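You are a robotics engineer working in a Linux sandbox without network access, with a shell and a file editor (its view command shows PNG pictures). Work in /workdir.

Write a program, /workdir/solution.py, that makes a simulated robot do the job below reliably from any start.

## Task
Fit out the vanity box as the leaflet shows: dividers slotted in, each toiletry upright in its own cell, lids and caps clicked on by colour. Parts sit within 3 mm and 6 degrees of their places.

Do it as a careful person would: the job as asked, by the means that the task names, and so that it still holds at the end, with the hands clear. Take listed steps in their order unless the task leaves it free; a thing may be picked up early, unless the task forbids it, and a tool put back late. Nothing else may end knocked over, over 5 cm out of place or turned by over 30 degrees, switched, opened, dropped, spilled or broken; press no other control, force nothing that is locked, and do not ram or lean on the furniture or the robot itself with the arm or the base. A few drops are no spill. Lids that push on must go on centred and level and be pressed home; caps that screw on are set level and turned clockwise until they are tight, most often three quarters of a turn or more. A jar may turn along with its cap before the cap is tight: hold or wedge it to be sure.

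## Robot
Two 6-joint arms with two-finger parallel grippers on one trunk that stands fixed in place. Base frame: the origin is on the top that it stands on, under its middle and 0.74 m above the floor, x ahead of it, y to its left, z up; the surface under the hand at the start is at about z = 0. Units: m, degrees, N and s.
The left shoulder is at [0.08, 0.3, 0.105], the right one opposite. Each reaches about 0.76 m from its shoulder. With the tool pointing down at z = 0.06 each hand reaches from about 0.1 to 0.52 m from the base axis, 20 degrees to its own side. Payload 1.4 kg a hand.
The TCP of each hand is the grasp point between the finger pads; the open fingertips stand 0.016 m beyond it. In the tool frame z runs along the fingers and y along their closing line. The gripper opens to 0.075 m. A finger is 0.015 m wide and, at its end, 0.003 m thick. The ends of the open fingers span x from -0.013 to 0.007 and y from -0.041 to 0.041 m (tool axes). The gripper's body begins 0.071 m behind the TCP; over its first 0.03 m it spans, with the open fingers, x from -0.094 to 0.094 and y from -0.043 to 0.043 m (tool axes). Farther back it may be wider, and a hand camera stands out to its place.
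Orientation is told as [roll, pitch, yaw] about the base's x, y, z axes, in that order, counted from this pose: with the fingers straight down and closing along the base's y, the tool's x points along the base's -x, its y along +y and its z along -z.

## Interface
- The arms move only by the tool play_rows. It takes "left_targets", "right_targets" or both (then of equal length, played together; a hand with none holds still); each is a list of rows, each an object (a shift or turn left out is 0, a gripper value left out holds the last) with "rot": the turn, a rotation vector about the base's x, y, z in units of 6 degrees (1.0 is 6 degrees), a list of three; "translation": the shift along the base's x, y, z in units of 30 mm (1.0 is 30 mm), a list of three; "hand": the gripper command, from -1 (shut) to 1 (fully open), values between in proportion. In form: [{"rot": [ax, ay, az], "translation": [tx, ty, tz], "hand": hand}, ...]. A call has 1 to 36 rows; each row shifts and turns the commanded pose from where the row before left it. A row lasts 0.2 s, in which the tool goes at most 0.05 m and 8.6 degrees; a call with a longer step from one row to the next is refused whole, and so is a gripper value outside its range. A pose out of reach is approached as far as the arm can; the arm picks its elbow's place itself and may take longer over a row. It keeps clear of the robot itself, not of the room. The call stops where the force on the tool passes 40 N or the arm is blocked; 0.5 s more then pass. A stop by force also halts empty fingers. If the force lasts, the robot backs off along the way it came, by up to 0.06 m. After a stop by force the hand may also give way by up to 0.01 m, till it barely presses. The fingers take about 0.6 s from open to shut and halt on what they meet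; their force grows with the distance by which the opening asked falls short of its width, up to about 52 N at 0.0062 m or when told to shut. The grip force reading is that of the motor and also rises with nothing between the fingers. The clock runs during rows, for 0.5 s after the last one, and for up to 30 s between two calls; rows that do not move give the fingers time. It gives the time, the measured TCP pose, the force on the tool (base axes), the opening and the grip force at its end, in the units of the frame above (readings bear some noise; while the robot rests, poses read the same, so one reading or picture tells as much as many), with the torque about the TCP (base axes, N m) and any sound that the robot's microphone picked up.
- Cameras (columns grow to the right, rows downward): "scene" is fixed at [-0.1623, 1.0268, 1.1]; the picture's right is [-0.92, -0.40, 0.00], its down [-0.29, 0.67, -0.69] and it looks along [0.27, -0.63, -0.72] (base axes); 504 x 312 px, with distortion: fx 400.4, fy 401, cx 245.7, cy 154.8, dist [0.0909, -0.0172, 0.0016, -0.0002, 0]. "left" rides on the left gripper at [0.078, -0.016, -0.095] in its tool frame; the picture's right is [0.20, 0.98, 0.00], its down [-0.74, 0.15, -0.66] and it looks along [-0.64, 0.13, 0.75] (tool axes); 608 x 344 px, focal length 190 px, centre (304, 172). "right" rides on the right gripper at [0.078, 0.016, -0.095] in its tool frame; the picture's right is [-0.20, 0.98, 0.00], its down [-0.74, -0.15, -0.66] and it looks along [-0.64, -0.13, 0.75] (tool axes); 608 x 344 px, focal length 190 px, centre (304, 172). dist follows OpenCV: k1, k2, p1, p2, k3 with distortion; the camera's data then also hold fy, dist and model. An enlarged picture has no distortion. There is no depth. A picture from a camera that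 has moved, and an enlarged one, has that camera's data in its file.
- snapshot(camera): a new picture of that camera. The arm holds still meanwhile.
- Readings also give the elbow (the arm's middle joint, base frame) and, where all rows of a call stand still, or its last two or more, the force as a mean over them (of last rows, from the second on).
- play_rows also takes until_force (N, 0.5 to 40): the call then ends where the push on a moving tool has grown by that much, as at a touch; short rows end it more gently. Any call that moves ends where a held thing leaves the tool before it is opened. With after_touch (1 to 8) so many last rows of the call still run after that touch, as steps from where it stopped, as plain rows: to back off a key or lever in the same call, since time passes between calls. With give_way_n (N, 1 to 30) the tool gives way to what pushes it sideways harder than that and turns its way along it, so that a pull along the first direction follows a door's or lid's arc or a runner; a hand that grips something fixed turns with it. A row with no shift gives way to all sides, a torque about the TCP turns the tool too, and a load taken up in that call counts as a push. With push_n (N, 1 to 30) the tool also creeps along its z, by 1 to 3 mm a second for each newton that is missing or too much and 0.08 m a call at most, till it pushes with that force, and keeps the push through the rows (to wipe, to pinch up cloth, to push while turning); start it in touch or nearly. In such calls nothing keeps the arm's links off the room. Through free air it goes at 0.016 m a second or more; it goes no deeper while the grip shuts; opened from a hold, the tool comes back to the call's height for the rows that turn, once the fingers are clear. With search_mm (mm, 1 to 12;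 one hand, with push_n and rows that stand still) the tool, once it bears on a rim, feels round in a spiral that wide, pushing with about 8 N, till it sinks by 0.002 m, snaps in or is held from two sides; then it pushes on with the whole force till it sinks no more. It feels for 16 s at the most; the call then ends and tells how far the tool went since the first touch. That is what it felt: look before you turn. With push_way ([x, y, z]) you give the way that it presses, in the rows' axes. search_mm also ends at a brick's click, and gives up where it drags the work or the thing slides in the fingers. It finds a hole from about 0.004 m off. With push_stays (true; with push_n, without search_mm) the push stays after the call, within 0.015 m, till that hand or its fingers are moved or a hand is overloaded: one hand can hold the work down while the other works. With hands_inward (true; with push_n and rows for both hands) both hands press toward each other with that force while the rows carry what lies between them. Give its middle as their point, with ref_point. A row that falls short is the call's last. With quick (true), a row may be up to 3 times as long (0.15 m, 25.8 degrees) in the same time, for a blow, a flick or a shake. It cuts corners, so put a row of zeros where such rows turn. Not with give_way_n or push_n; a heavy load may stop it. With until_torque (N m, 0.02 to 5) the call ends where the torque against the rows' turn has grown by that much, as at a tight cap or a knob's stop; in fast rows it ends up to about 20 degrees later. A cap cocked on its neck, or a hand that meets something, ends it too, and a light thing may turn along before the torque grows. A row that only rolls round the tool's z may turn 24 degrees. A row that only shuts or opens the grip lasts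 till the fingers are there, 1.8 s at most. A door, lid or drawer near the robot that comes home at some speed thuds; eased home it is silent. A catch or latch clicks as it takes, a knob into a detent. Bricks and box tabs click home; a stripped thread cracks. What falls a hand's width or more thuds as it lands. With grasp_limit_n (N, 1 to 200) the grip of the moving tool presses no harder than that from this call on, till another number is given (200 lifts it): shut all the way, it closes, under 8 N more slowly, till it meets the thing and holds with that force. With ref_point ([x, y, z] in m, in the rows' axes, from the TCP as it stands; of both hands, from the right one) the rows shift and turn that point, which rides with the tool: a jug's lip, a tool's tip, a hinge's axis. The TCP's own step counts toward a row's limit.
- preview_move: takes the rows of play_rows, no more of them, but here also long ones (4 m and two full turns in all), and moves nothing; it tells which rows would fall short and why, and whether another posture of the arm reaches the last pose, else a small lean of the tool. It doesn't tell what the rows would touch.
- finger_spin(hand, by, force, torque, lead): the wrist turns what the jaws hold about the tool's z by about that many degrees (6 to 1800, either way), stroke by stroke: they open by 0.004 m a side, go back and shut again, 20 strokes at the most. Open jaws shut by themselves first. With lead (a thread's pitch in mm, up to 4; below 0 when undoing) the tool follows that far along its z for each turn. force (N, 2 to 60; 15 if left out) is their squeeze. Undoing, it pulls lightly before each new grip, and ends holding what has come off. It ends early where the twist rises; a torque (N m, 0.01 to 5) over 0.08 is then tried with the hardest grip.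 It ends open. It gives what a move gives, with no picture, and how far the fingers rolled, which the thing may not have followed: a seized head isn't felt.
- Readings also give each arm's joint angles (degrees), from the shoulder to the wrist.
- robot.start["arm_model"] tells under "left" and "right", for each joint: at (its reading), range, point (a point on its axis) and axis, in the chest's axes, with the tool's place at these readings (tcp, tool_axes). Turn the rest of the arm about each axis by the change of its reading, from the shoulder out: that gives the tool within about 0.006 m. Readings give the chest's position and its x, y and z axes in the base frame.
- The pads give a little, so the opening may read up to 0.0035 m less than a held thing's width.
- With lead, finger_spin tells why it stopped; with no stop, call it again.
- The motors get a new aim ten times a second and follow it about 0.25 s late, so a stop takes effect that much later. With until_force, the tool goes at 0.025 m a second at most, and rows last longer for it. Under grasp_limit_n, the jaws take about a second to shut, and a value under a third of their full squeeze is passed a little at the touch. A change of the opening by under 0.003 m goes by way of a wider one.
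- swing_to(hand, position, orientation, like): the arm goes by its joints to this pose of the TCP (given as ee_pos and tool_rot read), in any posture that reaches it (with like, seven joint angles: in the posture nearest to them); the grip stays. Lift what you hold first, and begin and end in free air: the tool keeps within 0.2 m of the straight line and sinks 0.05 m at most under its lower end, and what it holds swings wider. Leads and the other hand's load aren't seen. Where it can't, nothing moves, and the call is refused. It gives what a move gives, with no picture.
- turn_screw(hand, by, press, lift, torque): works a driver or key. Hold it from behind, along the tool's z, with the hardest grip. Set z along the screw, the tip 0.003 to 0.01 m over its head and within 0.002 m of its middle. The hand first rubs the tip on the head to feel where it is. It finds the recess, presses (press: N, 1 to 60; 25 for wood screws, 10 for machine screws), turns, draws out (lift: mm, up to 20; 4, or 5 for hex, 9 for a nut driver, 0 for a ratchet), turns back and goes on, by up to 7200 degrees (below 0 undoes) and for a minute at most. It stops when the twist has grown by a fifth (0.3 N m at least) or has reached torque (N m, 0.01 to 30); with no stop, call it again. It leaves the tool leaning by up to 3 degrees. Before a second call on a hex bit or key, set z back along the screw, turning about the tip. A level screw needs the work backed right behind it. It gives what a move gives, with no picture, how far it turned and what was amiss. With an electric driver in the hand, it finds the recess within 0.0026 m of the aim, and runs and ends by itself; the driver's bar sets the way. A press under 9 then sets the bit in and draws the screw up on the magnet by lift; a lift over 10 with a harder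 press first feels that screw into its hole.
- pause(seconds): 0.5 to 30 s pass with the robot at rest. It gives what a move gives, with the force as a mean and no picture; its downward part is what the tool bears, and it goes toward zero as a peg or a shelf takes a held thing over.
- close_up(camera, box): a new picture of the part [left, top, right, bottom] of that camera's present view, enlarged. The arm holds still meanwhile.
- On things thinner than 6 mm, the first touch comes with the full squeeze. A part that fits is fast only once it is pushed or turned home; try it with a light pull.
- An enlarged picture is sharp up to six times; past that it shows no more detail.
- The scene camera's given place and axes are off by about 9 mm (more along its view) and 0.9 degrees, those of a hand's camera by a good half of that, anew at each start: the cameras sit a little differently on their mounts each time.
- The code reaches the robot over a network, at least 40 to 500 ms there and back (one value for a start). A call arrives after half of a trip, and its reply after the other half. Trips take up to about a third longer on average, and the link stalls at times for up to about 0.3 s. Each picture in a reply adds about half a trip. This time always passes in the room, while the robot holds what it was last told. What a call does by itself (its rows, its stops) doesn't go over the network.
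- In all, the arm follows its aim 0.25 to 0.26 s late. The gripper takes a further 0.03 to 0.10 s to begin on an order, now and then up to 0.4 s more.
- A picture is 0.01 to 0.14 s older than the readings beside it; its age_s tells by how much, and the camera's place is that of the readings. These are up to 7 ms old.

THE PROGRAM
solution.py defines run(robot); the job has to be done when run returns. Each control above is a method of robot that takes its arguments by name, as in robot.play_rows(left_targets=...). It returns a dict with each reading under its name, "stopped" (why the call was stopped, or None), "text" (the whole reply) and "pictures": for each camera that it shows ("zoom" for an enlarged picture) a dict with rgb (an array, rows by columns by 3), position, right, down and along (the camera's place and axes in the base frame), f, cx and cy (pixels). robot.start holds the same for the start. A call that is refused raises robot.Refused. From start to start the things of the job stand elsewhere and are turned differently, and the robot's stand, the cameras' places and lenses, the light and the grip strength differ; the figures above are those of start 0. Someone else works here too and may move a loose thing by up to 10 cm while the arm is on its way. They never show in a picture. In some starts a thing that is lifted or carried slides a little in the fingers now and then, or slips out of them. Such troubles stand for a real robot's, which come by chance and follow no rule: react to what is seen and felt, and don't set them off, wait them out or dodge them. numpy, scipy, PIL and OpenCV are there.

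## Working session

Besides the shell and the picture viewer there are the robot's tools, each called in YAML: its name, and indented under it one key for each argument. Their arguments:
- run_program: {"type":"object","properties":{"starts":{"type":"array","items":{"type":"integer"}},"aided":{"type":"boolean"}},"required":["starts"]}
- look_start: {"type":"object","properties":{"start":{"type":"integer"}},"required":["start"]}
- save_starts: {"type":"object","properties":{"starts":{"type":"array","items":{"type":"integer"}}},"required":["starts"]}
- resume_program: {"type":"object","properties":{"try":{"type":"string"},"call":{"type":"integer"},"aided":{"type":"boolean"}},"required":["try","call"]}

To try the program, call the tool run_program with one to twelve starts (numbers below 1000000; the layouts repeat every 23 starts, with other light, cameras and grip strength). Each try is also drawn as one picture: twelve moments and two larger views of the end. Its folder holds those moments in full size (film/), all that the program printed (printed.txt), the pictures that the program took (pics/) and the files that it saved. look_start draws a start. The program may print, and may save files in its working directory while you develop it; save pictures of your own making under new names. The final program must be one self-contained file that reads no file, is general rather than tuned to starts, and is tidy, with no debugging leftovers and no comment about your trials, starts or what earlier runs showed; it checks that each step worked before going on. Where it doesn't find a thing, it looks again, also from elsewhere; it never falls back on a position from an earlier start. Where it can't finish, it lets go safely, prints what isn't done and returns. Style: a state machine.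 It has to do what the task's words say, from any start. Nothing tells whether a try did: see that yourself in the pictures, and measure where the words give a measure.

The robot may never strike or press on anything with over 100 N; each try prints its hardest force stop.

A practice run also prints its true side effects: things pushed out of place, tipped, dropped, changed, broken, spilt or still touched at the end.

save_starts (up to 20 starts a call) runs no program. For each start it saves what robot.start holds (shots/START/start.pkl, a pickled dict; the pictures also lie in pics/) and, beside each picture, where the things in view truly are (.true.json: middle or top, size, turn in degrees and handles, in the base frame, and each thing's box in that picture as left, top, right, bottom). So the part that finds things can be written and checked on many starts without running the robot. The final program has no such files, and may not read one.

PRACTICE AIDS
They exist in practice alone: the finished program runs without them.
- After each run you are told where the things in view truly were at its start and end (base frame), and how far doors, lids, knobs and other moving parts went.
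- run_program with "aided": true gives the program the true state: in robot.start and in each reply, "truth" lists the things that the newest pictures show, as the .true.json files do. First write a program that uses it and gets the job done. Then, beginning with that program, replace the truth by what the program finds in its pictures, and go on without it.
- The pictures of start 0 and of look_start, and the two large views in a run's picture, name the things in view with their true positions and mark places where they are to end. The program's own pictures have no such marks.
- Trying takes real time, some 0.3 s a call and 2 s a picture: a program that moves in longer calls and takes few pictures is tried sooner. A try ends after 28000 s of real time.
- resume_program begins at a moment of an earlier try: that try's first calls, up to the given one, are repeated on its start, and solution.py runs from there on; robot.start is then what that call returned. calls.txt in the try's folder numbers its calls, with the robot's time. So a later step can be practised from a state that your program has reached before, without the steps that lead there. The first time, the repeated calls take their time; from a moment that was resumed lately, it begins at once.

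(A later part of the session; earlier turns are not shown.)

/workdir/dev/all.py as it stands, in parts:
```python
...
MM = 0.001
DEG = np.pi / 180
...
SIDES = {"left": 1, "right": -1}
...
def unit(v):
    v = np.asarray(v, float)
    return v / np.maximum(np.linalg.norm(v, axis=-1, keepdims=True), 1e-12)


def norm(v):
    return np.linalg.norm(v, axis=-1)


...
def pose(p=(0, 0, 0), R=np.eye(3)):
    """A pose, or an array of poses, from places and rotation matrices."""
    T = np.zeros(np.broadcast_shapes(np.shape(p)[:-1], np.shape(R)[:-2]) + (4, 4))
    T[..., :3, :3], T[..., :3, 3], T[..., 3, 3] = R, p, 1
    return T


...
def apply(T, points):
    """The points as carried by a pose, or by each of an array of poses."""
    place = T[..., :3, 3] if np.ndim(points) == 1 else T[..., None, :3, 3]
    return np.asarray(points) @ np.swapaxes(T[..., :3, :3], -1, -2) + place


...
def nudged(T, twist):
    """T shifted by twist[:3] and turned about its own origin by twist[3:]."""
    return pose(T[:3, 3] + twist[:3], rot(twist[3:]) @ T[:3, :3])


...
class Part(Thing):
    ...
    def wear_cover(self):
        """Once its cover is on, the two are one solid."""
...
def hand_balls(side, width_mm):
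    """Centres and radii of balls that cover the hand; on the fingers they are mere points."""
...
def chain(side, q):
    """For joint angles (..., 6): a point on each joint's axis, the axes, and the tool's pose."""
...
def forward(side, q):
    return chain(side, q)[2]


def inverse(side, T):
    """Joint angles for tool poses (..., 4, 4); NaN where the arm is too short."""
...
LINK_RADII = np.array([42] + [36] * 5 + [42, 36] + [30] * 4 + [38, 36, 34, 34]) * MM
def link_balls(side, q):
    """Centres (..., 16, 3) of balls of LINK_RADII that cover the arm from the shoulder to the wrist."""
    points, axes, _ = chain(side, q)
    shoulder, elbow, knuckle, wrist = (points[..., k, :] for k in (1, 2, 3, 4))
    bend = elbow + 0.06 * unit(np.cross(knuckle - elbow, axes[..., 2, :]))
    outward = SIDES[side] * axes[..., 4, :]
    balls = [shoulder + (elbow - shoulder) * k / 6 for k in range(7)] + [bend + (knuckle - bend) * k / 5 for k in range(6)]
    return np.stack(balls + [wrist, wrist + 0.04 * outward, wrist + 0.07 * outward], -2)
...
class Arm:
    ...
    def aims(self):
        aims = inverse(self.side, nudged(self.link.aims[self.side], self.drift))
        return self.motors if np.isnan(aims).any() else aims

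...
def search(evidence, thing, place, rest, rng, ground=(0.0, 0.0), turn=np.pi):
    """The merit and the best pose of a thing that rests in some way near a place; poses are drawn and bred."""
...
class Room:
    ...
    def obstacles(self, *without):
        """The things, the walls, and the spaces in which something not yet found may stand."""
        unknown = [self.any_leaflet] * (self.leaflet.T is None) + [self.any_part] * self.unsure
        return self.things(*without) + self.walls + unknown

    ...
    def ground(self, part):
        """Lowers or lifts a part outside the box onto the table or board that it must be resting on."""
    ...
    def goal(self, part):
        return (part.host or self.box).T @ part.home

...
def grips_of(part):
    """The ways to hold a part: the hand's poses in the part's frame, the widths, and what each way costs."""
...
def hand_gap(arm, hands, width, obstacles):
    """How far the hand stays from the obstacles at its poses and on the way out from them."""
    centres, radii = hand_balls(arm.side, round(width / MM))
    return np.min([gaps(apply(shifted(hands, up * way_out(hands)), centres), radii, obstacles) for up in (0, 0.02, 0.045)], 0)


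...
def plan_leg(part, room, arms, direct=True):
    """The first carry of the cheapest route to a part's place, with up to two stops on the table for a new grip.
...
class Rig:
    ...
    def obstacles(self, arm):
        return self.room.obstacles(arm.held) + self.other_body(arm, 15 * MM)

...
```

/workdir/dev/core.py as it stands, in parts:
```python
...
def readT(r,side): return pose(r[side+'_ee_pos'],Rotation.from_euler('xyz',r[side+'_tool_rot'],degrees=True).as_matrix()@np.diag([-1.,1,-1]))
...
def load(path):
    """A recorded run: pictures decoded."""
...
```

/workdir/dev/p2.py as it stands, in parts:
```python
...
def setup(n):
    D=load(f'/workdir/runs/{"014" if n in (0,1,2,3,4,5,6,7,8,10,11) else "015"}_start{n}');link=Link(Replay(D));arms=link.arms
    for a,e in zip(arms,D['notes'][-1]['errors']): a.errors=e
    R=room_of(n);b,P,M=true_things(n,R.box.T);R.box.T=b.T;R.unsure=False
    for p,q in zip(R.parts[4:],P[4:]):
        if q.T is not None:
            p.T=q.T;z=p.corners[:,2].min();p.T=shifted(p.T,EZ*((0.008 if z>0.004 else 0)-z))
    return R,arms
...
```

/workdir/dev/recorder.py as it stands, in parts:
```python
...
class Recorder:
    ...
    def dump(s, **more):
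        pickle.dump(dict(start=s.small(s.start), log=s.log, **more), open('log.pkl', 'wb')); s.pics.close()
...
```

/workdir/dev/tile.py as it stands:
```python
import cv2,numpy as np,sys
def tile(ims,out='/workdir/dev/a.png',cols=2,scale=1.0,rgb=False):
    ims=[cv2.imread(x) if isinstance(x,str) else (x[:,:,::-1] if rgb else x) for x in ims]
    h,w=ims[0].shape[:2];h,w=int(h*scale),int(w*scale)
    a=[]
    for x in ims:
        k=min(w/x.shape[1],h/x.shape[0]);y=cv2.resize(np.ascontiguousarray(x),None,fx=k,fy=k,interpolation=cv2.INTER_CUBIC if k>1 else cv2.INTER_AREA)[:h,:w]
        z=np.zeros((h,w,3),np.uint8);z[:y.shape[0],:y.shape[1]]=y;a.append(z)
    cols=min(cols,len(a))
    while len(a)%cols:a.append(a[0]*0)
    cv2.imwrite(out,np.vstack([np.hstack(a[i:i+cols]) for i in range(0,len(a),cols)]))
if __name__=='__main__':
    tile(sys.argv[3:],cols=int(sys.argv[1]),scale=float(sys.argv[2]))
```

```bash
cd /workdir/dev && cat p1.py p2.py edit.py; grep -h -E "preview|SHORT" ../runs/02[46]*/say.txt ../runs/031*/say.txt | sed -E 's/^\[[0-9]+\] //; s/[0-9.]+/N/g' | cut -c1-90 | sort | uniq -c | sort -rn | head -20
```

```text
from data import *
import time
for n in map(int,sys.argv[1:]):
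    D=load(f'/workdir/runs/{"014" if n in (0,1,2,3,4,5,6,7,8,10,11) else "015"}_start{n}');link=Link(Replay(D));arms=link.arms
    for a,e in zip(arms,D['notes'][-1]['errors']): a.errors=e
    R=room_of(n);b,P,M=true_things(n,R.box.T);R.box.T=b.T;R.unsure=False;t=time.time()
    for p,q in zip(R.parts[4:],P[4:]):
        if q.T is not None:
            p.T=q.T;z=p.corners[:,2].min();p.T=shifted(p.T,EZ*((0.008 if z>0.004 else 0)-z))
    out=[]
    for p in R.parts:
        nm=p.name.split();nm=nm[0][:4]+nm[-1][0];s=''
        if p.T is None: p.T=R.goal(p);continue
        for k in range(4):
            leg=plan_leg(p,R,arms)
            if not leg: s+='FAIL';break
            lean=-np.arctan2(-(leg.grip[:3,2]@(np.cross(leg.grip[:3,1],EZ))),-leg.grip[2,2])/DEG
            berth=own_clearance(leg.arm,leg.arm.posture_for(np.array([leg.start,leg.end])@leg.grip),leg.width+2*PLAY).min()/MM
            s+=f'{leg.arm.side[0].upper()}{lean:.0f}'+(f'({leg.note[0]:.0f})' if k==0 else '')+(f'<b{berth:.0f}>' if berth<18 else '');p.T=leg.end
            if abs(p.T[2,2]+0.309)<.01: p.T=p.T@pose(R=rot(p.T[:3,:3].T@unit(np.cross(p.T[:3,2],EZ))*18*DEG));R.ground(p)
            if leg.final: break
        if k or not leg or leg.note[0]>9.5 or '<' in s: out.append(nm+':'+s)
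        p.T=R.goal(p)
    print(n,f'{time.time()-t:.0f}s',' '.join(out),flush=True)
from data import *
def setup(n):
    D=load(f'/workdir/runs/{"014" if n in (0,1,2,3,4,5,6,7,8,10,11) else "015"}_start{n}');link=Link(Replay(D));arms=link.arms
    for a,e in zip(arms,D['notes'][-1]['errors']): a.errors=e
    R=room_of(n);b,P,M=true_things(n,R.box.T);R.box.T=b.T;R.unsure=False
    for p,q in zip(R.parts[4:],P[4:]):
        if q.T is not None:
            p.T=q.T;z=p.corners[:,2].min();p.T=shifted(p.T,EZ*((0.008 if z>0.004 else 0)-z))
    return R,arms
if __name__=='__main__':
    n=int(sys.argv[1]);R,arms=setup(n)
    for p in R.parts:
        if p.name==sys.argv[2]: break
        p.T=R.goal(p)
    print(p.name,p.centre,p.T[:3,2],p.size, [ (q.name,q.centre.round(3)) for q in R.parts if q.T is not None and not R.in_box(q.centre)])
    print([b.centre for b in R.boards],R.right)
    grips=grips_of(p);poses=p.T@turns_of(p);hands=(poses@grips[0][:,None]);lift=R.lift_for(p,p.T)
    for arm in arms:
        H=hands.reshape(-1,4,4);g=np.repeat(np.arange(len(grips[0])),len(poses))
        w=(H[:,2,2]<-0.42)&(np.abs(H[:,2,1])<0.45);H=H[w];g=g[w]
        ends=shifted(H,np.array([-3*MM,lift])[:,None,None]*way_out(H));spare=arm.room(arm.posture_for(ends)).min(0)
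        ok=spare>1.5*DEG;print(arm.side,len(H),ok.sum())
        if not ok.any(): continue
        H=H[ok];g=g[ok];spare=spare[ok];q=arm.posture_for(H);op=grips[1][0]+2*PLAY
        berth=own_clearance(arm,q,op+2*PLAY);below=clearance(arm,q,[],op);bes=hand_gap(arm,H,op,R.obstacles(p,p.host,*R.boards))
        for k in np.argsort(-berth)[:25]:
            print(f'berth {berth[k]/MM:.0f} below {below[k]/MM:.1f} beside {bes[k]/MM:.0f} spare {spare[k]/DEG:.0f} z{H[k,:3,2].round(2)} x{H[k,:3,0].round(2)} q{(q[k]/DEG).round()} h {grips[0][g[k]][2,3]/MM:.1f}')
def path(p): return '/workdir/src/'+p+('' if p.endswith('.py') else '.py')
def sub(p,a,b):
    p=path(p);s=open(p).read();assert s.count(a)==1,(p,s.count(a),a[:60]);open(p,'w').write(s.replace(a,b))
def cut(p,a,b,new):
    p=path(p);s=open(p).read();i=s.index(a);j=s.index(b,i) if b else len(s);open(p,'w').write(s[:i]+new+s[j:])
     42 preview right (row N: the arm would meet the robot's body; short by N m and N degrees; ano
     22 preview right (row N: the arm would meet the robot's body; short by N m and N degrees; no 
     11 SHORT  row N (row N: the arm would meet the other arm; short by N m and N degrees)
      7 preview left (row N: the arm would meet the other arm; short by N m and N degrees; no clea
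      6 SHORT  row N (row N: the arm would meet the robot's body; short by N m and N degrees)
      5 preview right (row N: the arm would meet the other arm; short by N m and N degrees; anothe
      4 preview right (row N: the arm would meet the other arm; short by N m and N degrees; no cle
      3 preview left (row N: the arm would meet the robot's body; short by N m and N degrees; no c
```

```bash
cd /workdir/dev && cat > y7.py <<'E'
from core import *
import re
def balls(side,q,width):
    c,r=hand_balls(side,round(width/MM));T=forward(side,q)
    return np.vstack([apply(T,c),link_balls(side,q)]),np.r_[r,LINK_RADII],np.vstack([c,np.c_[np.full(16,9),np.arange(16),np.zeros(16)]])
for path in sorted(glob.glob('/workdir/runs/02[2-9]*')+glob.glob('/workdir/runs/031*')):
    try: D=pickle.load(open(path+'/log.pkl','rb'))
    except Exception: continue
    r=D['start'];off=D.get('offset',0);keys=sorted(D.get('states',{}))
    if not keys: continue
    S=pickle.loads(D['states'][keys[0]]);aims=dict(S['aims']);r=S['reading']
    for i,(name,k,rep,_) in enumerate(D['log']):
        if isinstance(rep,str): continue
        side=[s for s in SIDES if s+'_targets' in k]
        if name=='swing_to': aims[k['hand']]=readT({k['hand']+'_ee_pos':k['position'],k['hand']+'_tool_rot':k['orientation']},k['hand'])
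        if side:
            side=side[0];A=[aims[side]]
            for row in k[side+'_targets']: A.append(nudged(A[-1],np.r_[np.array(row.get('translation',[0,0,0]))*.03,np.array(row.get('rot',[0,0,0]))*6*DEG]))
            m=re.search(r'row (\d+): the arm would meet the other arm; short by ([0-9.]+)',rep['text'])
            if m:
                n=int(m[1]);o='left' if side=='right' else 'right';out=[]
                for T in (A[n-1],A[n]):
                    a,ra,ia=balls(side,inverse(side,T),r[side+'_width']);b,rb,ib=balls(o,inverse(o,aims[o]),r[o+'_width'])
                    d=cdist(a,b)-ra[:,None]-rb;u,v=np.unravel_index(d.argmin(),d.shape);out.append(f'{d.min()/MM:.0f}')
                st=pickle.loads(D['states'][max(c for c in keys if c<=i+off)])['state']
                print(path[-11:],i+1+off,name[:4],st,side,'row',n,'/',len(A)-1,m[2],out,(ia[u]/MM).round() if ia[u,0]<5 else ia[u,1],(ib[v]/MM).round() if ib[v,0]<5 else ib[v,1])
            if name=='play_rows': aims[side]=A[-1]
        if name!='preview_move' and 'left_ee_pos' in rep:
            for s in SIDES:
                if rep['stopped'] or 'now the measured one' in rep['text'] or s+' hand out of reach' in rep['text']: aims[s]=readT(rep,s)
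            r=rep
E
python3 y7.py
```

```text
/023_start1 94 prev approach right row 17 / 22 0.02 ['-2', '-15'] [-76. -16. -70.] [ -4. -16. -70.]
/023_start1 95 prev approach right row 30 / 36 0.004 ['-10', '-12'] [-76. -32. -70.] [ -4. -32. -70.]
/023_start1 96 prev approach right row 34 / 36 0.013 ['-19', '-23'] [-76. -16. -70.] [ -4. -16. -70.]
/023_start1 97 prev approach right row 33 / 36 0.025 ['-2', '-18'] [-76. -16. -70.] [ -4. -16. -70.]
/023_start1 1129 prev approach left row 18 / 19 0.006 ['4', '-4'] 15.0 [-16.  62. -50.]
/023_start1 1130 prev approach left row 29 / 30 0.008 ['2', '-2'] 15.0 [-16.  62. -50.]
/023_start1 1131 prev approach left row 26 / 27 0.012 ['2', '-4'] 15.0 [-16.  62. -50.]
/023_start1 1132 prev approach left row 23 / 24 0.01 ['2', '-4'] 15.0 [-16.  62. -50.]
023_start20 963 prev recover right row 4 / 8 0.005 ['34', '33'] 15.0 9.0
024_start47 894 prev grasp left row 12 / 14 0.006 ['6', '3'] [-90. -52. -61.] 1.0
024_start47 904 prev approach left row 25 / 26 0.007 ['14', '11'] [-90. -52. -61.] [  86.   18. -104.]
024_start47 905 prev approach left row 31 / 32 0.008 ['12', '11'] [-90. -52. -61.] [  86.   18. -104.]
024_start47 906 prev approach left row 35 / 36 0.008 ['13', '11'] [-90. -52. -61.] [  86.   18. -104.]
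024_start47 911 prev grasp left row 1 / 12 0.013 ['-0', '15'] [-14. -29.   4.] 0.0
024_start53 1043 prev grasp left row 7 / 10 0.009 ['18', '14'] [-90. -52. -61.] 0.0
026_start57 670 prev stand_in right row 29 / 33 0.011 ['51', '48'] 15.0 8.0
026_start57 671 prev stand_in right row 32 / 36 0.013 ['51', '48'] 15.0 8.0
026_start57 672 prev stand_in right row 26 / 28 0.024 ['52', '44'] 15.0 8.0
026_start57 673 prev stand_in right row 33 / 36 0.011 ['54', '48'] 15.0 8.0
026_start58 708 play stand_in left row 1 / 1 0.006 ['42', '41'] 9.0 15.0
026_start58 709 play stand_in left row 1 / 1 0.009 ['42', '43'] 9.0 15.0
026_start58 710 play stand_in left row 1 / 1 0.009 ['42', '43'] 9.0 15.0
026_start58 711 play stand_in left row 1 / 1 0.009 ['42', '43'] 9.0 15.0
026_start58 712 play stand_in left row 1 / 1 0.009 ['42', '43'] 9.0 15.0
026_start58 713 play stand_in left row 1 / 1 0.009 ['42', '43'] 9.0 15.0
026_start58 714 play stand_in left row 1 / 1 0.009 ['42', '43'] 9.0 15.0
026_start58 715 play stand_in left row 1 / 1 0.008 ['42', '43'] 9.0 15.0
026_start58 716 play stand_in left row 1 / 1 0.008 ['42', '43'] 9.0 15.0
031_start62 108 prev slot_in left row 3 / 5 0.005 ['30', '29'] 4.0 [  86.   18. -104.]
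031_start62 112 prev carry right row 3 / 28 0.007 ['29', '29'] [  86.   18. -104.] 4.0
031_start62 113 prev carry right row 3 / 20 0.005 ['29', '29'] [  86.   18. -104.] 4.0
031_start62 114 prev carry right row 3 / 29 0.007 ['29', '29'] [  86.   18. -104.] 4.0
031_start62 115 prev carry right row 3 / 34 0.007 ['29', '29'] [  86.   18. -104.] 4.0
031_start62 119 prev carry right row 15 / 34 0.011 ['34', '37'] [ -4.  32. -70.] 10.0
031_start67 846 play put_on left row 19 / 26 0.004 ['53', '46'] [-4.  5. 16.] [  86.   18. -104.]
031_start67 965 play put_on right row 1 / 3 0.004 ['50', '50'] 9.0 15.0
```

```bash
cd /workdir/dev && cat > y8.py <<'E'
from core import *
import re
EV=[];OK=[]
for path in sorted(glob.glob('/workdir/runs/02[4-9]*')+glob.glob('/workdir/runs/031*')+glob.glob('/workdir/runs/023_start20')):
    try: D=pickle.load(open(path+'/log.pkl','rb'))
    except Exception: continue
    r=D['start'];off=D.get('offset',0);keys=sorted(D.get('states',{}))
    if not keys: continue
    S=pickle.loads(D['states'][keys[0]]);aims=dict(S['aims']);r=S['reading']
    for i,(name,k,rep,_) in enumerate(D['log']):
        if isinstance(rep,str): continue
        side=[s for s in SIDES if s+'_targets' in k]
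        if name=='swing_to': aims[k['hand']]=readT({k['hand']+'_ee_pos':k['position'],k['hand']+'_tool_rot':k['orientation']},k['hand'])
        if side:
            side=side[0];A=[aims[side]];o='left' if side=='right' else 'right'
            for row in k[side+'_targets']: A.append(nudged(A[-1],np.r_[np.array(row.get('translation',[0,0,0]))*.03,np.array(row.get('rot',[0,0,0]))*6*DEG]))
            m=re.search(r'row (\d+): the arm would meet the other arm; short by ([0-9.]+)',rep['text'])
            Q=inverse(side,np.array(A));qo=inverse(o,readT(r,o))
            if m: EV.append((path[-11:],i+1+off,side,Q[int(m[1])-1],Q[int(m[1])],qo,r[side+'_width'],r[o+'_width'],float(m[2])))
            elif 'short' not in rep['text'] and name=='play_rows' and norm(A[-1][:3,3]-readT(r,o)[:3,3])<0.35: OK.append((side,Q[-1],qo,r[side+'_width'],r[o+'_width']))
            if name=='play_rows':
                aims[side]=A[-1]
                if 'hand out of reach' in rep['text']: break
        if name!='preview_move' and 'left_ee_pos' in rep:
            for s in SIDES:
                if rep['stopped'] or 'now the measured one' in rep['text']: aims[s]=readT(rep,s)
            r=rep
pickle.dump((EV,OK),open('armarm.pkl','wb'))
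E
python3 y8.py; cat > y9.py <<'E'
from core import *
EV,OK=pickle.load(open('armarm.pkl','rb'))
def segs(side,q):
    p,ax,T=chain(side,q);P=[p[1],p[2],p[3],p[4],apply(T,np.array([-0.044,0,-0.07])),T[:3,3]]
    return np.array([np.linspace(a,b,20) for a,b in zip(P,P[1:])])
def dm(side,q,qo):
    a,b=segs(side,q),segs('left' if side=='right' else 'right',qo)
    return norm(a[:,None,:,None]-b[None,:,None,:]).min((2,3))/MM
for n,c,side,q0,q1,qo,w,wo,sh in EV:
    d=dm(side,q1,qo);idx=np.dstack(np.unravel_index(np.argsort(d.ravel()),d.shape))[0][:4]
    print(n,c,side,sh,[(int(i),int(j),round(d[i,j])) for i,j in idx])
Dm=np.array([dm(s,q,qo) for s,q,qo,_,_ in OK]);print(len(OK));print(np.nanmin(Dm,0).round())
E
python3 y9.py
```

```text
023_start20 963 right 0.005 [(4, 4, 107), (4, 3, 113), (3, 1, 129), (4, 1, 129)]
024_start47 894 left 0.006 [(4, 0, 90), (3, 0, 98), (2, 0, 170), (3, 4, 175)]
024_start47 904 left 0.007 [(4, 0, 86), (3, 0, 119), (3, 4, 153), (4, 4, 153)]
024_start47 905 left 0.008 [(4, 0, 86), (3, 0, 119), (3, 4, 153), (4, 4, 153)]
024_start47 906 left 0.008 [(4, 0, 86), (3, 0, 119), (3, 4, 153), (4, 4, 153)]
024_start47 911 left 0.013 [(4, 0, 85), (3, 0, 114), (3, 4, 156), (4, 4, 156)]
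024_start53 1043 left 0.009 [(4, 0, 115), (3, 0, 115), (3, 4, 179), (4, 4, 179)]
026_start57 670 right 0.011 [(4, 1, 128), (3, 1, 129), (4, 3, 149), (4, 4, 149)]
026_start57 671 right 0.013 [(4, 1, 128), (3, 1, 128), (4, 3, 149), (4, 4, 149)]
026_start57 672 right 0.024 [(4, 4, 137), (3, 1, 138), (4, 1, 138), (4, 3, 150)]
026_start57 673 right 0.011 [(4, 1, 128), (3, 1, 128), (4, 3, 148), (4, 4, 149)]
026_start58 708 left 0.006 [(3, 4, 141), (2, 4, 144), (1, 4, 148), (1, 3, 148)]
031_start62 108 left 0.005 [(1, 4, 115), (1, 3, 115), (3, 4, 131), (2, 4, 133)]
031_start62 112 right 0.007 [(4, 1, 123), (3, 1, 123), (4, 3, 134), (4, 4, 136)]
031_start62 113 right 0.005 [(4, 1, 123), (3, 1, 123), (4, 3, 134), (4, 4, 136)]
031_start62 114 right 0.007 [(4, 1, 123), (3, 1, 123), (4, 3, 134), (4, 4, 136)]
031_start62 115 right 0.007 [(4, 1, 123), (3, 1, 123), (4, 3, 134), (4, 4, 136)]
031_start62 119 right 0.011 [(4, 1, 71), (3, 1, 106), (4, 3, 116), (4, 2, 116)]
031_start67 846 left 0.004 [(4, 3, 143), (4, 2, 145), (4, 1, 146), (3, 1, 148)]
8668
[[266. 123. 123. 125. 107.]
 [127. 125. 125.  96.  76.]
 [127. 126. 134. 109.  90.]
 [118. 115. 108.  80.  66.]
 [ 87.  86.  75.  70.  51.]]
```

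```bash
cd /workdir/dev && cat > y10.py <<'E'
from core import *
EV,OK=pickle.load(open('armarm.pkl','rb'))
def groups(side,q,width):
    c,r=hand_balls(side,round(width/MM));H=apply(forward(side,q),c);L=link_balls(side,q)
    fin=r==0;cam=c[:,0]>0.07
    return [(H[fin][::5],r[fin][::5]),(H[~fin&~cam],r[~fin&~cam]),(H[cam],r[cam]),(L[12:],LINK_RADII[12:]),(L[6:12],LINK_RADII[6:12]),(L[:6],LINK_RADII[:6])]
N=['fing','palm','cam','wrist','fore','upper']
def dm(side,q,qo,w,wo):
    A,B=groups(side,q,w),groups('left' if side=='right' else 'right',qo,wo)
    d=np.array([[(cdist(a,b)-ra[:,None]-rb).min() for b,rb in B] for a,ra in A])/MM
    return np.minimum(d,d.T)
for n,c,side,q0,q1,qo,w,wo,sh in EV:
    d=dm(side,q1,qo,w,wo)+1000*np.tri(6,k=-1);idx=np.dstack(np.unravel_index(np.argsort(d.ravel()),d.shape))[0][:5]
    print(n,c,side,sh,[(N[i],N[j],round(d[i,j])) for i,j in idx])
Dm=np.array([dm(*x) for x in OK[::2]]);print(N);print(np.nanmin(Dm,0).round());print(np.nanpercentile(Dm,1,axis=0).round())
E
python3 y10.py
```

```text
023_start20 963 right 0.005 [('wrist', 'fore', 33), ('fing', 'palm', 45), ('palm', 'fore', 48), ('fing', 'fing', 60), ('fing', 'fore', 61)]
024_start47 894 left 0.006 [('palm', 'upper', 3), ('fing', 'upper', 14), ('palm', 'wrist', 50), ('cam', 'wrist', 61), ('fing', 'wrist', 63)]
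024_start47 904 left 0.007 [('palm', 'cam', 9), ('fing', 'cam', 10), ('fing', 'upper', 12), ('palm', 'upper', 38), ('palm', 'palm', 46)]
024_start47 905 left 0.008 [('palm', 'cam', 9), ('fing', 'cam', 11), ('fing', 'upper', 12), ('palm', 'upper', 37), ('palm', 'palm', 47)]
024_start47 906 left 0.008 [('palm', 'cam', 9), ('fing', 'cam', 10), ('fing', 'upper', 12), ('palm', 'upper', 38), ('palm', 'palm', 46)]
024_start47 911 left 0.013 [('fing', 'upper', 15), ('palm', 'cam', 20), ('fing', 'cam', 20), ('palm', 'upper', 36), ('palm', 'wrist', 52)]
024_start53 1043 left 0.009 [('palm', 'upper', 14), ('fing', 'upper', 24), ('fing', 'wrist', 57), ('palm', 'wrist', 70), ('fing', 'palm', 79)]
026_start57 670 right 0.011 [('wrist', 'fore', 48), ('fing', 'cam', 60), ('palm', 'fore', 60), ('fing', 'palm', 61), ('cam', 'upper', 69)]
026_start57 671 right 0.013 [('wrist', 'fore', 48), ('fing', 'cam', 60), ('palm', 'fore', 60), ('fing', 'palm', 61), ('cam', 'upper', 69)]
026_start57 672 right 0.024 [('wrist', 'fore', 44), ('fing', 'cam', 57), ('fing', 'palm', 64), ('palm', 'cam', 65), ('fing', 'fing', 71)]
026_start57 673 right 0.011 [('wrist', 'fore', 48), ('fing', 'cam', 60), ('palm', 'fore', 60), ('fing', 'palm', 61), ('cam', 'upper', 69)]
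026_start58 708 left 0.006 [('wrist', 'fore', 37), ('cam', 'upper', 59), ('fing', 'palm', 66), ('fing', 'cam', 70), ('palm', 'fore', 78)]
031_start62 108 left 0.005 [('cam', 'upper', 33), ('wrist', 'fore', 41), ('palm', 'fore', 46), ('fing', 'fore', 56), ('palm', 'wrist', 58)]
031_start62 112 right 0.007 [('cam', 'upper', 29), ('wrist', 'fore', 38), ('cam', 'fore', 59), ('palm', 'fore', 60), ('palm', 'upper', 61)]
031_start62 113 right 0.005 [('cam', 'upper', 29), ('wrist', 'fore', 38), ('cam', 'fore', 60), ('palm', 'fore', 60), ('palm', 'upper', 61)]
031_start62 114 right 0.007 [('cam', 'upper', 29), ('wrist', 'fore', 38), ('cam', 'fore', 59), ('palm', 'fore', 60), ('palm', 'upper', 61)]
031_start62 115 right 0.007 [('cam', 'upper', 29), ('wrist', 'fore', 38), ('cam', 'fore', 59), ('palm', 'fore', 60), ('palm', 'upper', 61)]
031_start62 119 right 0.011 [('palm', 'fore', 37), ('cam', 'fore', 38), ('fing', 'fore', 44), ('palm', 'wrist', 57), ('fing', 'wrist', 59)]
031_start67 846 left 0.004 [('fing', 'palm', 44), ('fing', 'cam', 44), ('wrist', 'fore', 52), ('cam', 'upper', 56), ('palm', 'fore', 79)]
['fing', 'palm', 'cam', 'wrist', 'fore', 'upper']
[[  3. -13.   8.  18.  29.  16.]
 [-13. -24.  -1.  -4.  20.  19.]
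 [  8.  -1.  24.  18.  42.  28.]
 [ 18.  -4.  18.   4.  33.  34.]
 [ 29.  20.  42.  33.  74.  90.]
 [ 16.  19.  28.  34.  90. 243.]]
[[ 28.  24.  41.  33.  40.  56.]
 [ 24.  39.  45.  25.  35.  57.]
 [ 41.  45.  94.  52.  88.  46.]
 [ 33.  25.  52.  48.  54.  51.]
 [ 40.  35.  88.  54. 147. 143.]
 [ 56.  57.  46.  51. 143. 302.]]
```

```bash
cd /workdir/dev && cat > p5.py <<'E'
"""Planned gaps at both ends of every leg."""
from p2 import *
import time
rows={}
for n in map(int,sys.argv[1:]):
    R,arms=setup(n)
    for p in R.parts:
        nm=p.name.split();nm=nm[0][:4]+nm[-1][0]
        if p.T is None or p.kind=='divider': p.T=R.goal(p);continue
        for k in range(4):
            leg=plan_leg(p,R,arms)
            if not leg: print(n,nm,'FAIL');break
            lean=np.arctan2(leg.grip[0,2]+leg.grip[1,2],-leg.grip[2,2])/DEG
            mov=[x for x in R.parts if x.T is not None and x not in (p,p.host) and x.kind!='divider'];fix=[x for x in R.obstacles(p,p.host,*R.boards) if x not in mov]
            g=[hand_gap(leg.arm,(T@leg.grip)[None],leg.width+2*PLAY,o)[0]/MM for T in (leg.start,leg.end) for o in (mov,fix)]
            p.T=leg.end
            if abs(p.T[2,2]+0.309)<.01: p.T=p.T@pose(R=rot(p.T[:3,:3].T@unit(np.cross(p.T[:3,2],EZ))*18*DEG));R.ground(p)
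            if leg.final: break
        rows.setdefault(nm,[]).append((n,k,abs(lean),*g,apply(leg.grip,PAD*EZ)[2]/MM))
        p.T=R.goal(p)
        if p.host: p.host.wear_cover();grips_of.cache_clear()
for nm,r in rows.items():
    r=np.array(r);print(nm,'extra legs',int(r[:,1].sum()),'lean',r[:,2].mean().round(),'| end movable',np.sort(r[:,5]).round(1)[:6],'| end fixed',np.sort(r[:,6]).round(1)[[0,1,2,len(r)//2]],'| start',np.sort(r[:,3:5].min(1)).round(1)[:3],'h',np.unique(r[:,7].round()))
E
(python3 p5.py 0 2 4 6 8 10 12 14 16 18 20 22 > o1.txt &  python3 p5.py 1 3 5 7 9 11 13 15 17 19 21 > o2.txt; wait); cat o1.txt o2.txt
```

```text
10 facel FAIL
11 facel FAILTraceback (most recent call last):
  File "/workdir/dev/p5.py", line 19, in <module>
    rows.setdefault(nm,[]).append((n,k,abs(lean),*g,apply(leg.grip,PAD*EZ)[2]/MM))
                                                          ^^^^^^^^
AttributeError: 'NoneType' object has no attribute 'grip'
Traceback (most recent call last):
  File "/workdir/dev/p5.py", line 19, in <module>
    rows.setdefault(nm,[]).append((n,k,abs(lean),*g,apply(leg.grip,PAD*EZ)[2]/MM))
                                                          ^^^^^^^^
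AttributeError: 'NoneType' object has no attribute 'grip'
```

```bash
cd /workdir/dev && sed -i 's/^        rows.setdefault/        if leg: rows.setdefault/' p5.py && (python3 p5.py 0 2 4 6 8 10 12 14 16 18 20 22 > o1.txt &  python3 p5.py 1 3 5 7 9 11 13 15 17 19 21 > o2.txt; wait); cat o1.txt o2.txt; python3 p1.py 10 11; cat data.py
```

```text
< truncated: earlier output is in /tmp/bash_jobs.1000/12875ab30a96/stdout >
egs 3 lean 20.0 | end movable [22.7 36.8 37.5 50.  50.  50. ] | end fixed [3.1 3.3 3.6 3.6] | start [13.5 17.3 17.9] h [40. 52.]
hairb extra legs 0 lean 18.0 | end movable [ 9.5  9.8  9.8 10.4 10.7 10.7] | end fixed [ 7.5  7.7  8.5 10.1] | start [4.  6.4 7.3] h [50. 57.]
talct extra legs 1 lean 25.0 | end movable [ 5.  10.5 11.1 11.1 11.3 13.8] | end fixed [11.5 11.9 11.9 13.6] | start [ 6.   7.4 22.5] h [56. 73.]
hairc extra legs 0 lean 12.0 | end movable [18.8 20.2 20.3 21.  26.3 31.1] | end fixed [50. 50. 50. 50.] | start [16.5 18.9 20. ] h [ 9. 12.]
rosec extra legs 2 lean 35.0 | end movable [12.3 13.6 15.2 25.2 25.4 25.4] | end fixed [24.5 43.5 50.  50. ] | start [ 4.5 20.1 20.8] h [ 9. 12.]
cottt extra legs 0 lean 19.0 | end movable [5.8 5.8 7.5 8.8 9.6 9.9] | end fixed [3.9 5.9 6.1 7.4] | start [10.2 13.1 35.9] h [48. 55.]
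sandc extra legs 0 lean 29.0 | end movable [2.5 2.6 2.8 2.8 3.6 3.9] | end fixed [3.9 3.9 3.9 3.9] | start [ 6.4  8.3 15.9] h [46. 53.]
hennc extra legs 1 lean 23.0 | end movable [3.3 3.3 3.3 4.  4.1 4.1] | end fixed [ 3.3  4.1 11.4 12.5] | start [11.1 14.4 21. ] h [46. 56.]
coldp extra legs 1 lean 24.0 | end movable [2.3 2.7 2.7 2.7 2.7 5.9] | end fixed [1.6 1.9 1.9 2.2] | start [27.3 32.2 37.3] h [38. 42. 43.]
balmp extra legs 2 lean 14.0 | end movable [2.5 4.  4.  4.8 4.8 5. ] | end fixed [1.7 1.7 1.7 2.2] | start [ 9.6 14.1 21.6] h [34. 38.]
facep extra legs 0 lean 16.0 | end movable [2.8 3.4 3.8 3.8 3.8 3.8] | end fixed [1.4 1.5 1.5 1.7] | start [35.7 50.  50. ] h [38. 39. 42.]
coldl extra legs 0 lean 6.0 | end movable [ 8.2  9.6  9.6  9.9 12.2 13. ] | end fixed [11.5 11.5 11.7 13. ] | start [ 5.3 11.7 18.4] h [6. 8. 9.]
balml extra legs 0 lean 8.0 | end movable [ 7.3  8.   8.2  8.4 10.7 10.7] | end fixed [11.5 12.5 14.  14. ] | start [21.7 23.9 50. ] h [6. 8. 9.]
facel extra legs 0 lean 17.0 | end movable [ 6.1  6.1  7.6  9.3  9.9 11. ] | end fixed [11.7 12.  12.  12.5] | start [17.9 50.  50. ] h [8. 9.]
11 facel FAIL
roseb extra legs 1 lean 22.0 | end movable [10.6 18.2 26.1 33.1 50.  50. ] | end fixed [3.1 3.3 3.6 3.6] | start [ 7.2  8.2 21. ] h [40. 47. 52.]
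hairb extra legs 2 lean 23.0 | end movable [ 7.3  8.7  9.8 10.4 10.7 12.8] | end fixed [ 5.5  7.5  9.3 10.1] | start [18.4 19.2 44.2] h [50. 57. 66.]
talct extra legs 0 lean 16.0 | end movable [11.3 11.3 13.8 14.6 14.6 17.2] | end fixed [11.9 11.9 11.9 14.1] | start [ 8.6 42.6 50. ] h [56.]
hairc extra legs 0 lean 12.0 | end movable [14.4 18.8 20.3 20.3 21.  21.7] | end fixed [50. 50. 50. 50.] | start [13.4 17.9 18.2] h [ 9. 13.]
rosec extra legs 0 lean 12.0 | end movable [ 9.3 23.4 24.2 24.3 24.4 24.9] | end fixed [50. 50. 50. 50.] | start [11.2 16.  25.2] h [9.]
cottt extra legs 2 lean 19.0 | end movable [ 4.8  6.4  8.7  8.8 10.6 13.7] | end fixed [5.3 6.1 6.1 6.5] | start [ 7.6  8.2 12.2] h [48. 55.]
sandc extra legs 0 lean 15.0 | end movable [2.8 2.8 2.8 4.  4.  4.6] | end fixed [ 4.5  4.5  4.5 13.1] | start [16.9 21.9 30.8] h [46. 53.]
hennc extra legs 2 lean 22.0 | end movable [3.  3.3 4.  4.1 4.6 4.6] | end fixed [ 4.1 11.6 12.5 13.3] | start [14.3 16.5 23.7] h [46. 56. 63. 68.]
coldp extra legs 2 lean 14.0 | end movable [1.6 2.7 2.7 2.7 5.9 5.9] | end fixed [1.9 1.9 1.9 2.2] | start [17.9 45.1 50. ] h [38. 42.]
balmp extra legs 1 lean 9.0 | end movable [2.9 2.9 2.9 2.9 2.9 4. ] | end fixed [1.7 1.7 1.7 1.7] | start [18.5 23.4 24.1] h [34. 42.]
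facep extra legs 2 lean 19.0 | end movable [3.3 3.3 3.4 3.8 3.9 3.9] | end fixed [1.1 1.1 1.4 1.7] | start [50. 50. 50.] h [38. 39. 42. 43.]
coldl extra legs 0 lean 8.0 | end movable [11.2 12.6 12.7 13.  13.  13. ] | end fixed [12.1 12.9 13.  13. ] | start [ 8.2 21.3 22.7] h [ 8.  9. 10.]
balml extra legs 0 lean 14.0 | end movable [ 6.5  6.8  6.9 10.5 10.5 10.7] | end fixed [13.  13.  14.  15.1] | start [14.8 17.  21.5] h [ 8.  9. 10.]
facel extra legs 1 lean 11.0 | end movable [ 4.7  5.   5.   8.6  9.3 11.2] | end fixed [11.5 11.5 11.7 13. ] | start [ 8.7 50.  50. ] h [ 6.  8.  9. 10. 11.]
Still running in the background as job /tmp/bash_jobs.1000/12875ab30a96 (pid 8017).
```

```bash
tail -32 /tmp/bash_jobs.1000/12875ab30a96/stdout | cut -c1-260; uptime
```

```text
sandc extra legs 0 lean 15.0 | end movable [2.8 2.8 2.8 4.  4.  4.6] | end fixed [ 4.5  4.5  4.5 13.1] | start [16.9 21.9 30.8] h [46. 53.]
hennc extra legs 2 lean 22.0 | end movable [3.  3.3 4.  4.1 4.6 4.6] | end fixed [ 4.1 11.6 12.5 13.3] | start [14.3 16.5 23.7] h [46. 56. 63. 68.]
coldp extra legs 2 lean 14.0 | end movable [1.6 2.7 2.7 2.7 5.9 5.9] | end fixed [1.9 1.9 1.9 2.2] | start [17.9 45.1 50. ] h [38. 42.]
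balmp extra legs 1 lean 9.0 | end movable [2.9 2.9 2.9 2.9 2.9 4. ] | end fixed [1.7 1.7 1.7 1.7] | start [18.5 23.4 24.1] h [34. 42.]
facep extra legs 2 lean 19.0 | end movable [3.3 3.3 3.4 3.8 3.9 3.9] | end fixed [1.1 1.1 1.4 1.7] | start [50. 50. 50.] h [38. 39. 42. 43.]
coldl extra legs 0 lean 8.0 | end movable [11.2 12.6 12.7 13.  13.  13. ] | end fixed [12.1 12.9 13.  13. ] | start [ 8.2 21.3 22.7] h [ 8.  9. 10.]
balml extra legs 0 lean 14.0 | end movable [ 6.5  6.8  6.9 10.5 10.5 10.7] | end fixed [13.  13.  14.  15.1] | start [14.8 17.  21.5] h [ 8.  9. 10.]
facel extra legs 1 lean 11.0 | end movable [ 4.7  5.   5.   8.6  9.3 11.2] | end fixed [11.5 11.5 11.7 13. ] | start [ 8.7 50.  50. ] h [ 6.  8.  9. 10. 11.]
10 38s hennc:R45(11)L8 facel:FAIL
11 62s coldp:R0(10)L8 facep:R125(19)L-35 facel:FAIL
from core import *
def survey(n):
    D=load(f'/workdir/runs/{"014" if n in (0,1,2,3,4,5,6,7,8,10,11) else "015"}_start{n}')
    link=Link(Replay(D));arms={a.side:a for a in link.arms};end=D['notes'][-1];V=[]
    for a,e,w in zip(arms.values(),end['errors'],end['white']): a.errors,a.white=e,w
    for k in D['notes'][:-1]:
        v=Shot(list(D['log'][k['call']][2]['pictures'].values())[0],arms[k['side']]);v.stance={arms[s]:x for s,x in k['stance'].items()};v.place();V.append(v)
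    return V,end['box'],arms
def true_things(n,box):
    """Truth in the calibrated frame."""
    from mock import truth_pose
    T=truth(n);P=leaflet_parts();b=Thing('vanity box',box_shape());b.T=truth_pose(next(t for t in T if t['name']=='vanity box'),b)
    flip=abs(wrap(heading(box[:,0])-heading(b.T[:,0])))>np.pi/2
    M=box@pose(R=rot(EZ*np.pi*flip))@inv(b.T);b.T=M@b.T
    for t in T:
        p=next((p for p in P if p.name==t['name'] and p.T is None),None)
        if p: p.T=M@truth_pose(t,p)
    return b,P,M
def room_of(n,V=None):
    D=pickle.load(open(f'/workdir/dev/room{n}.pkl','rb'));R=Room(np.random.default_rng(0));R.bound(D['back'],D['right'])
    for x,T in zip([R.box,R.leaflet]+R.boards+R.parts,D['T']): x.T=T
    return R
 06:32:34 up 12:31,  0 users,  load average: 1.81, 2.20, 1.65
```

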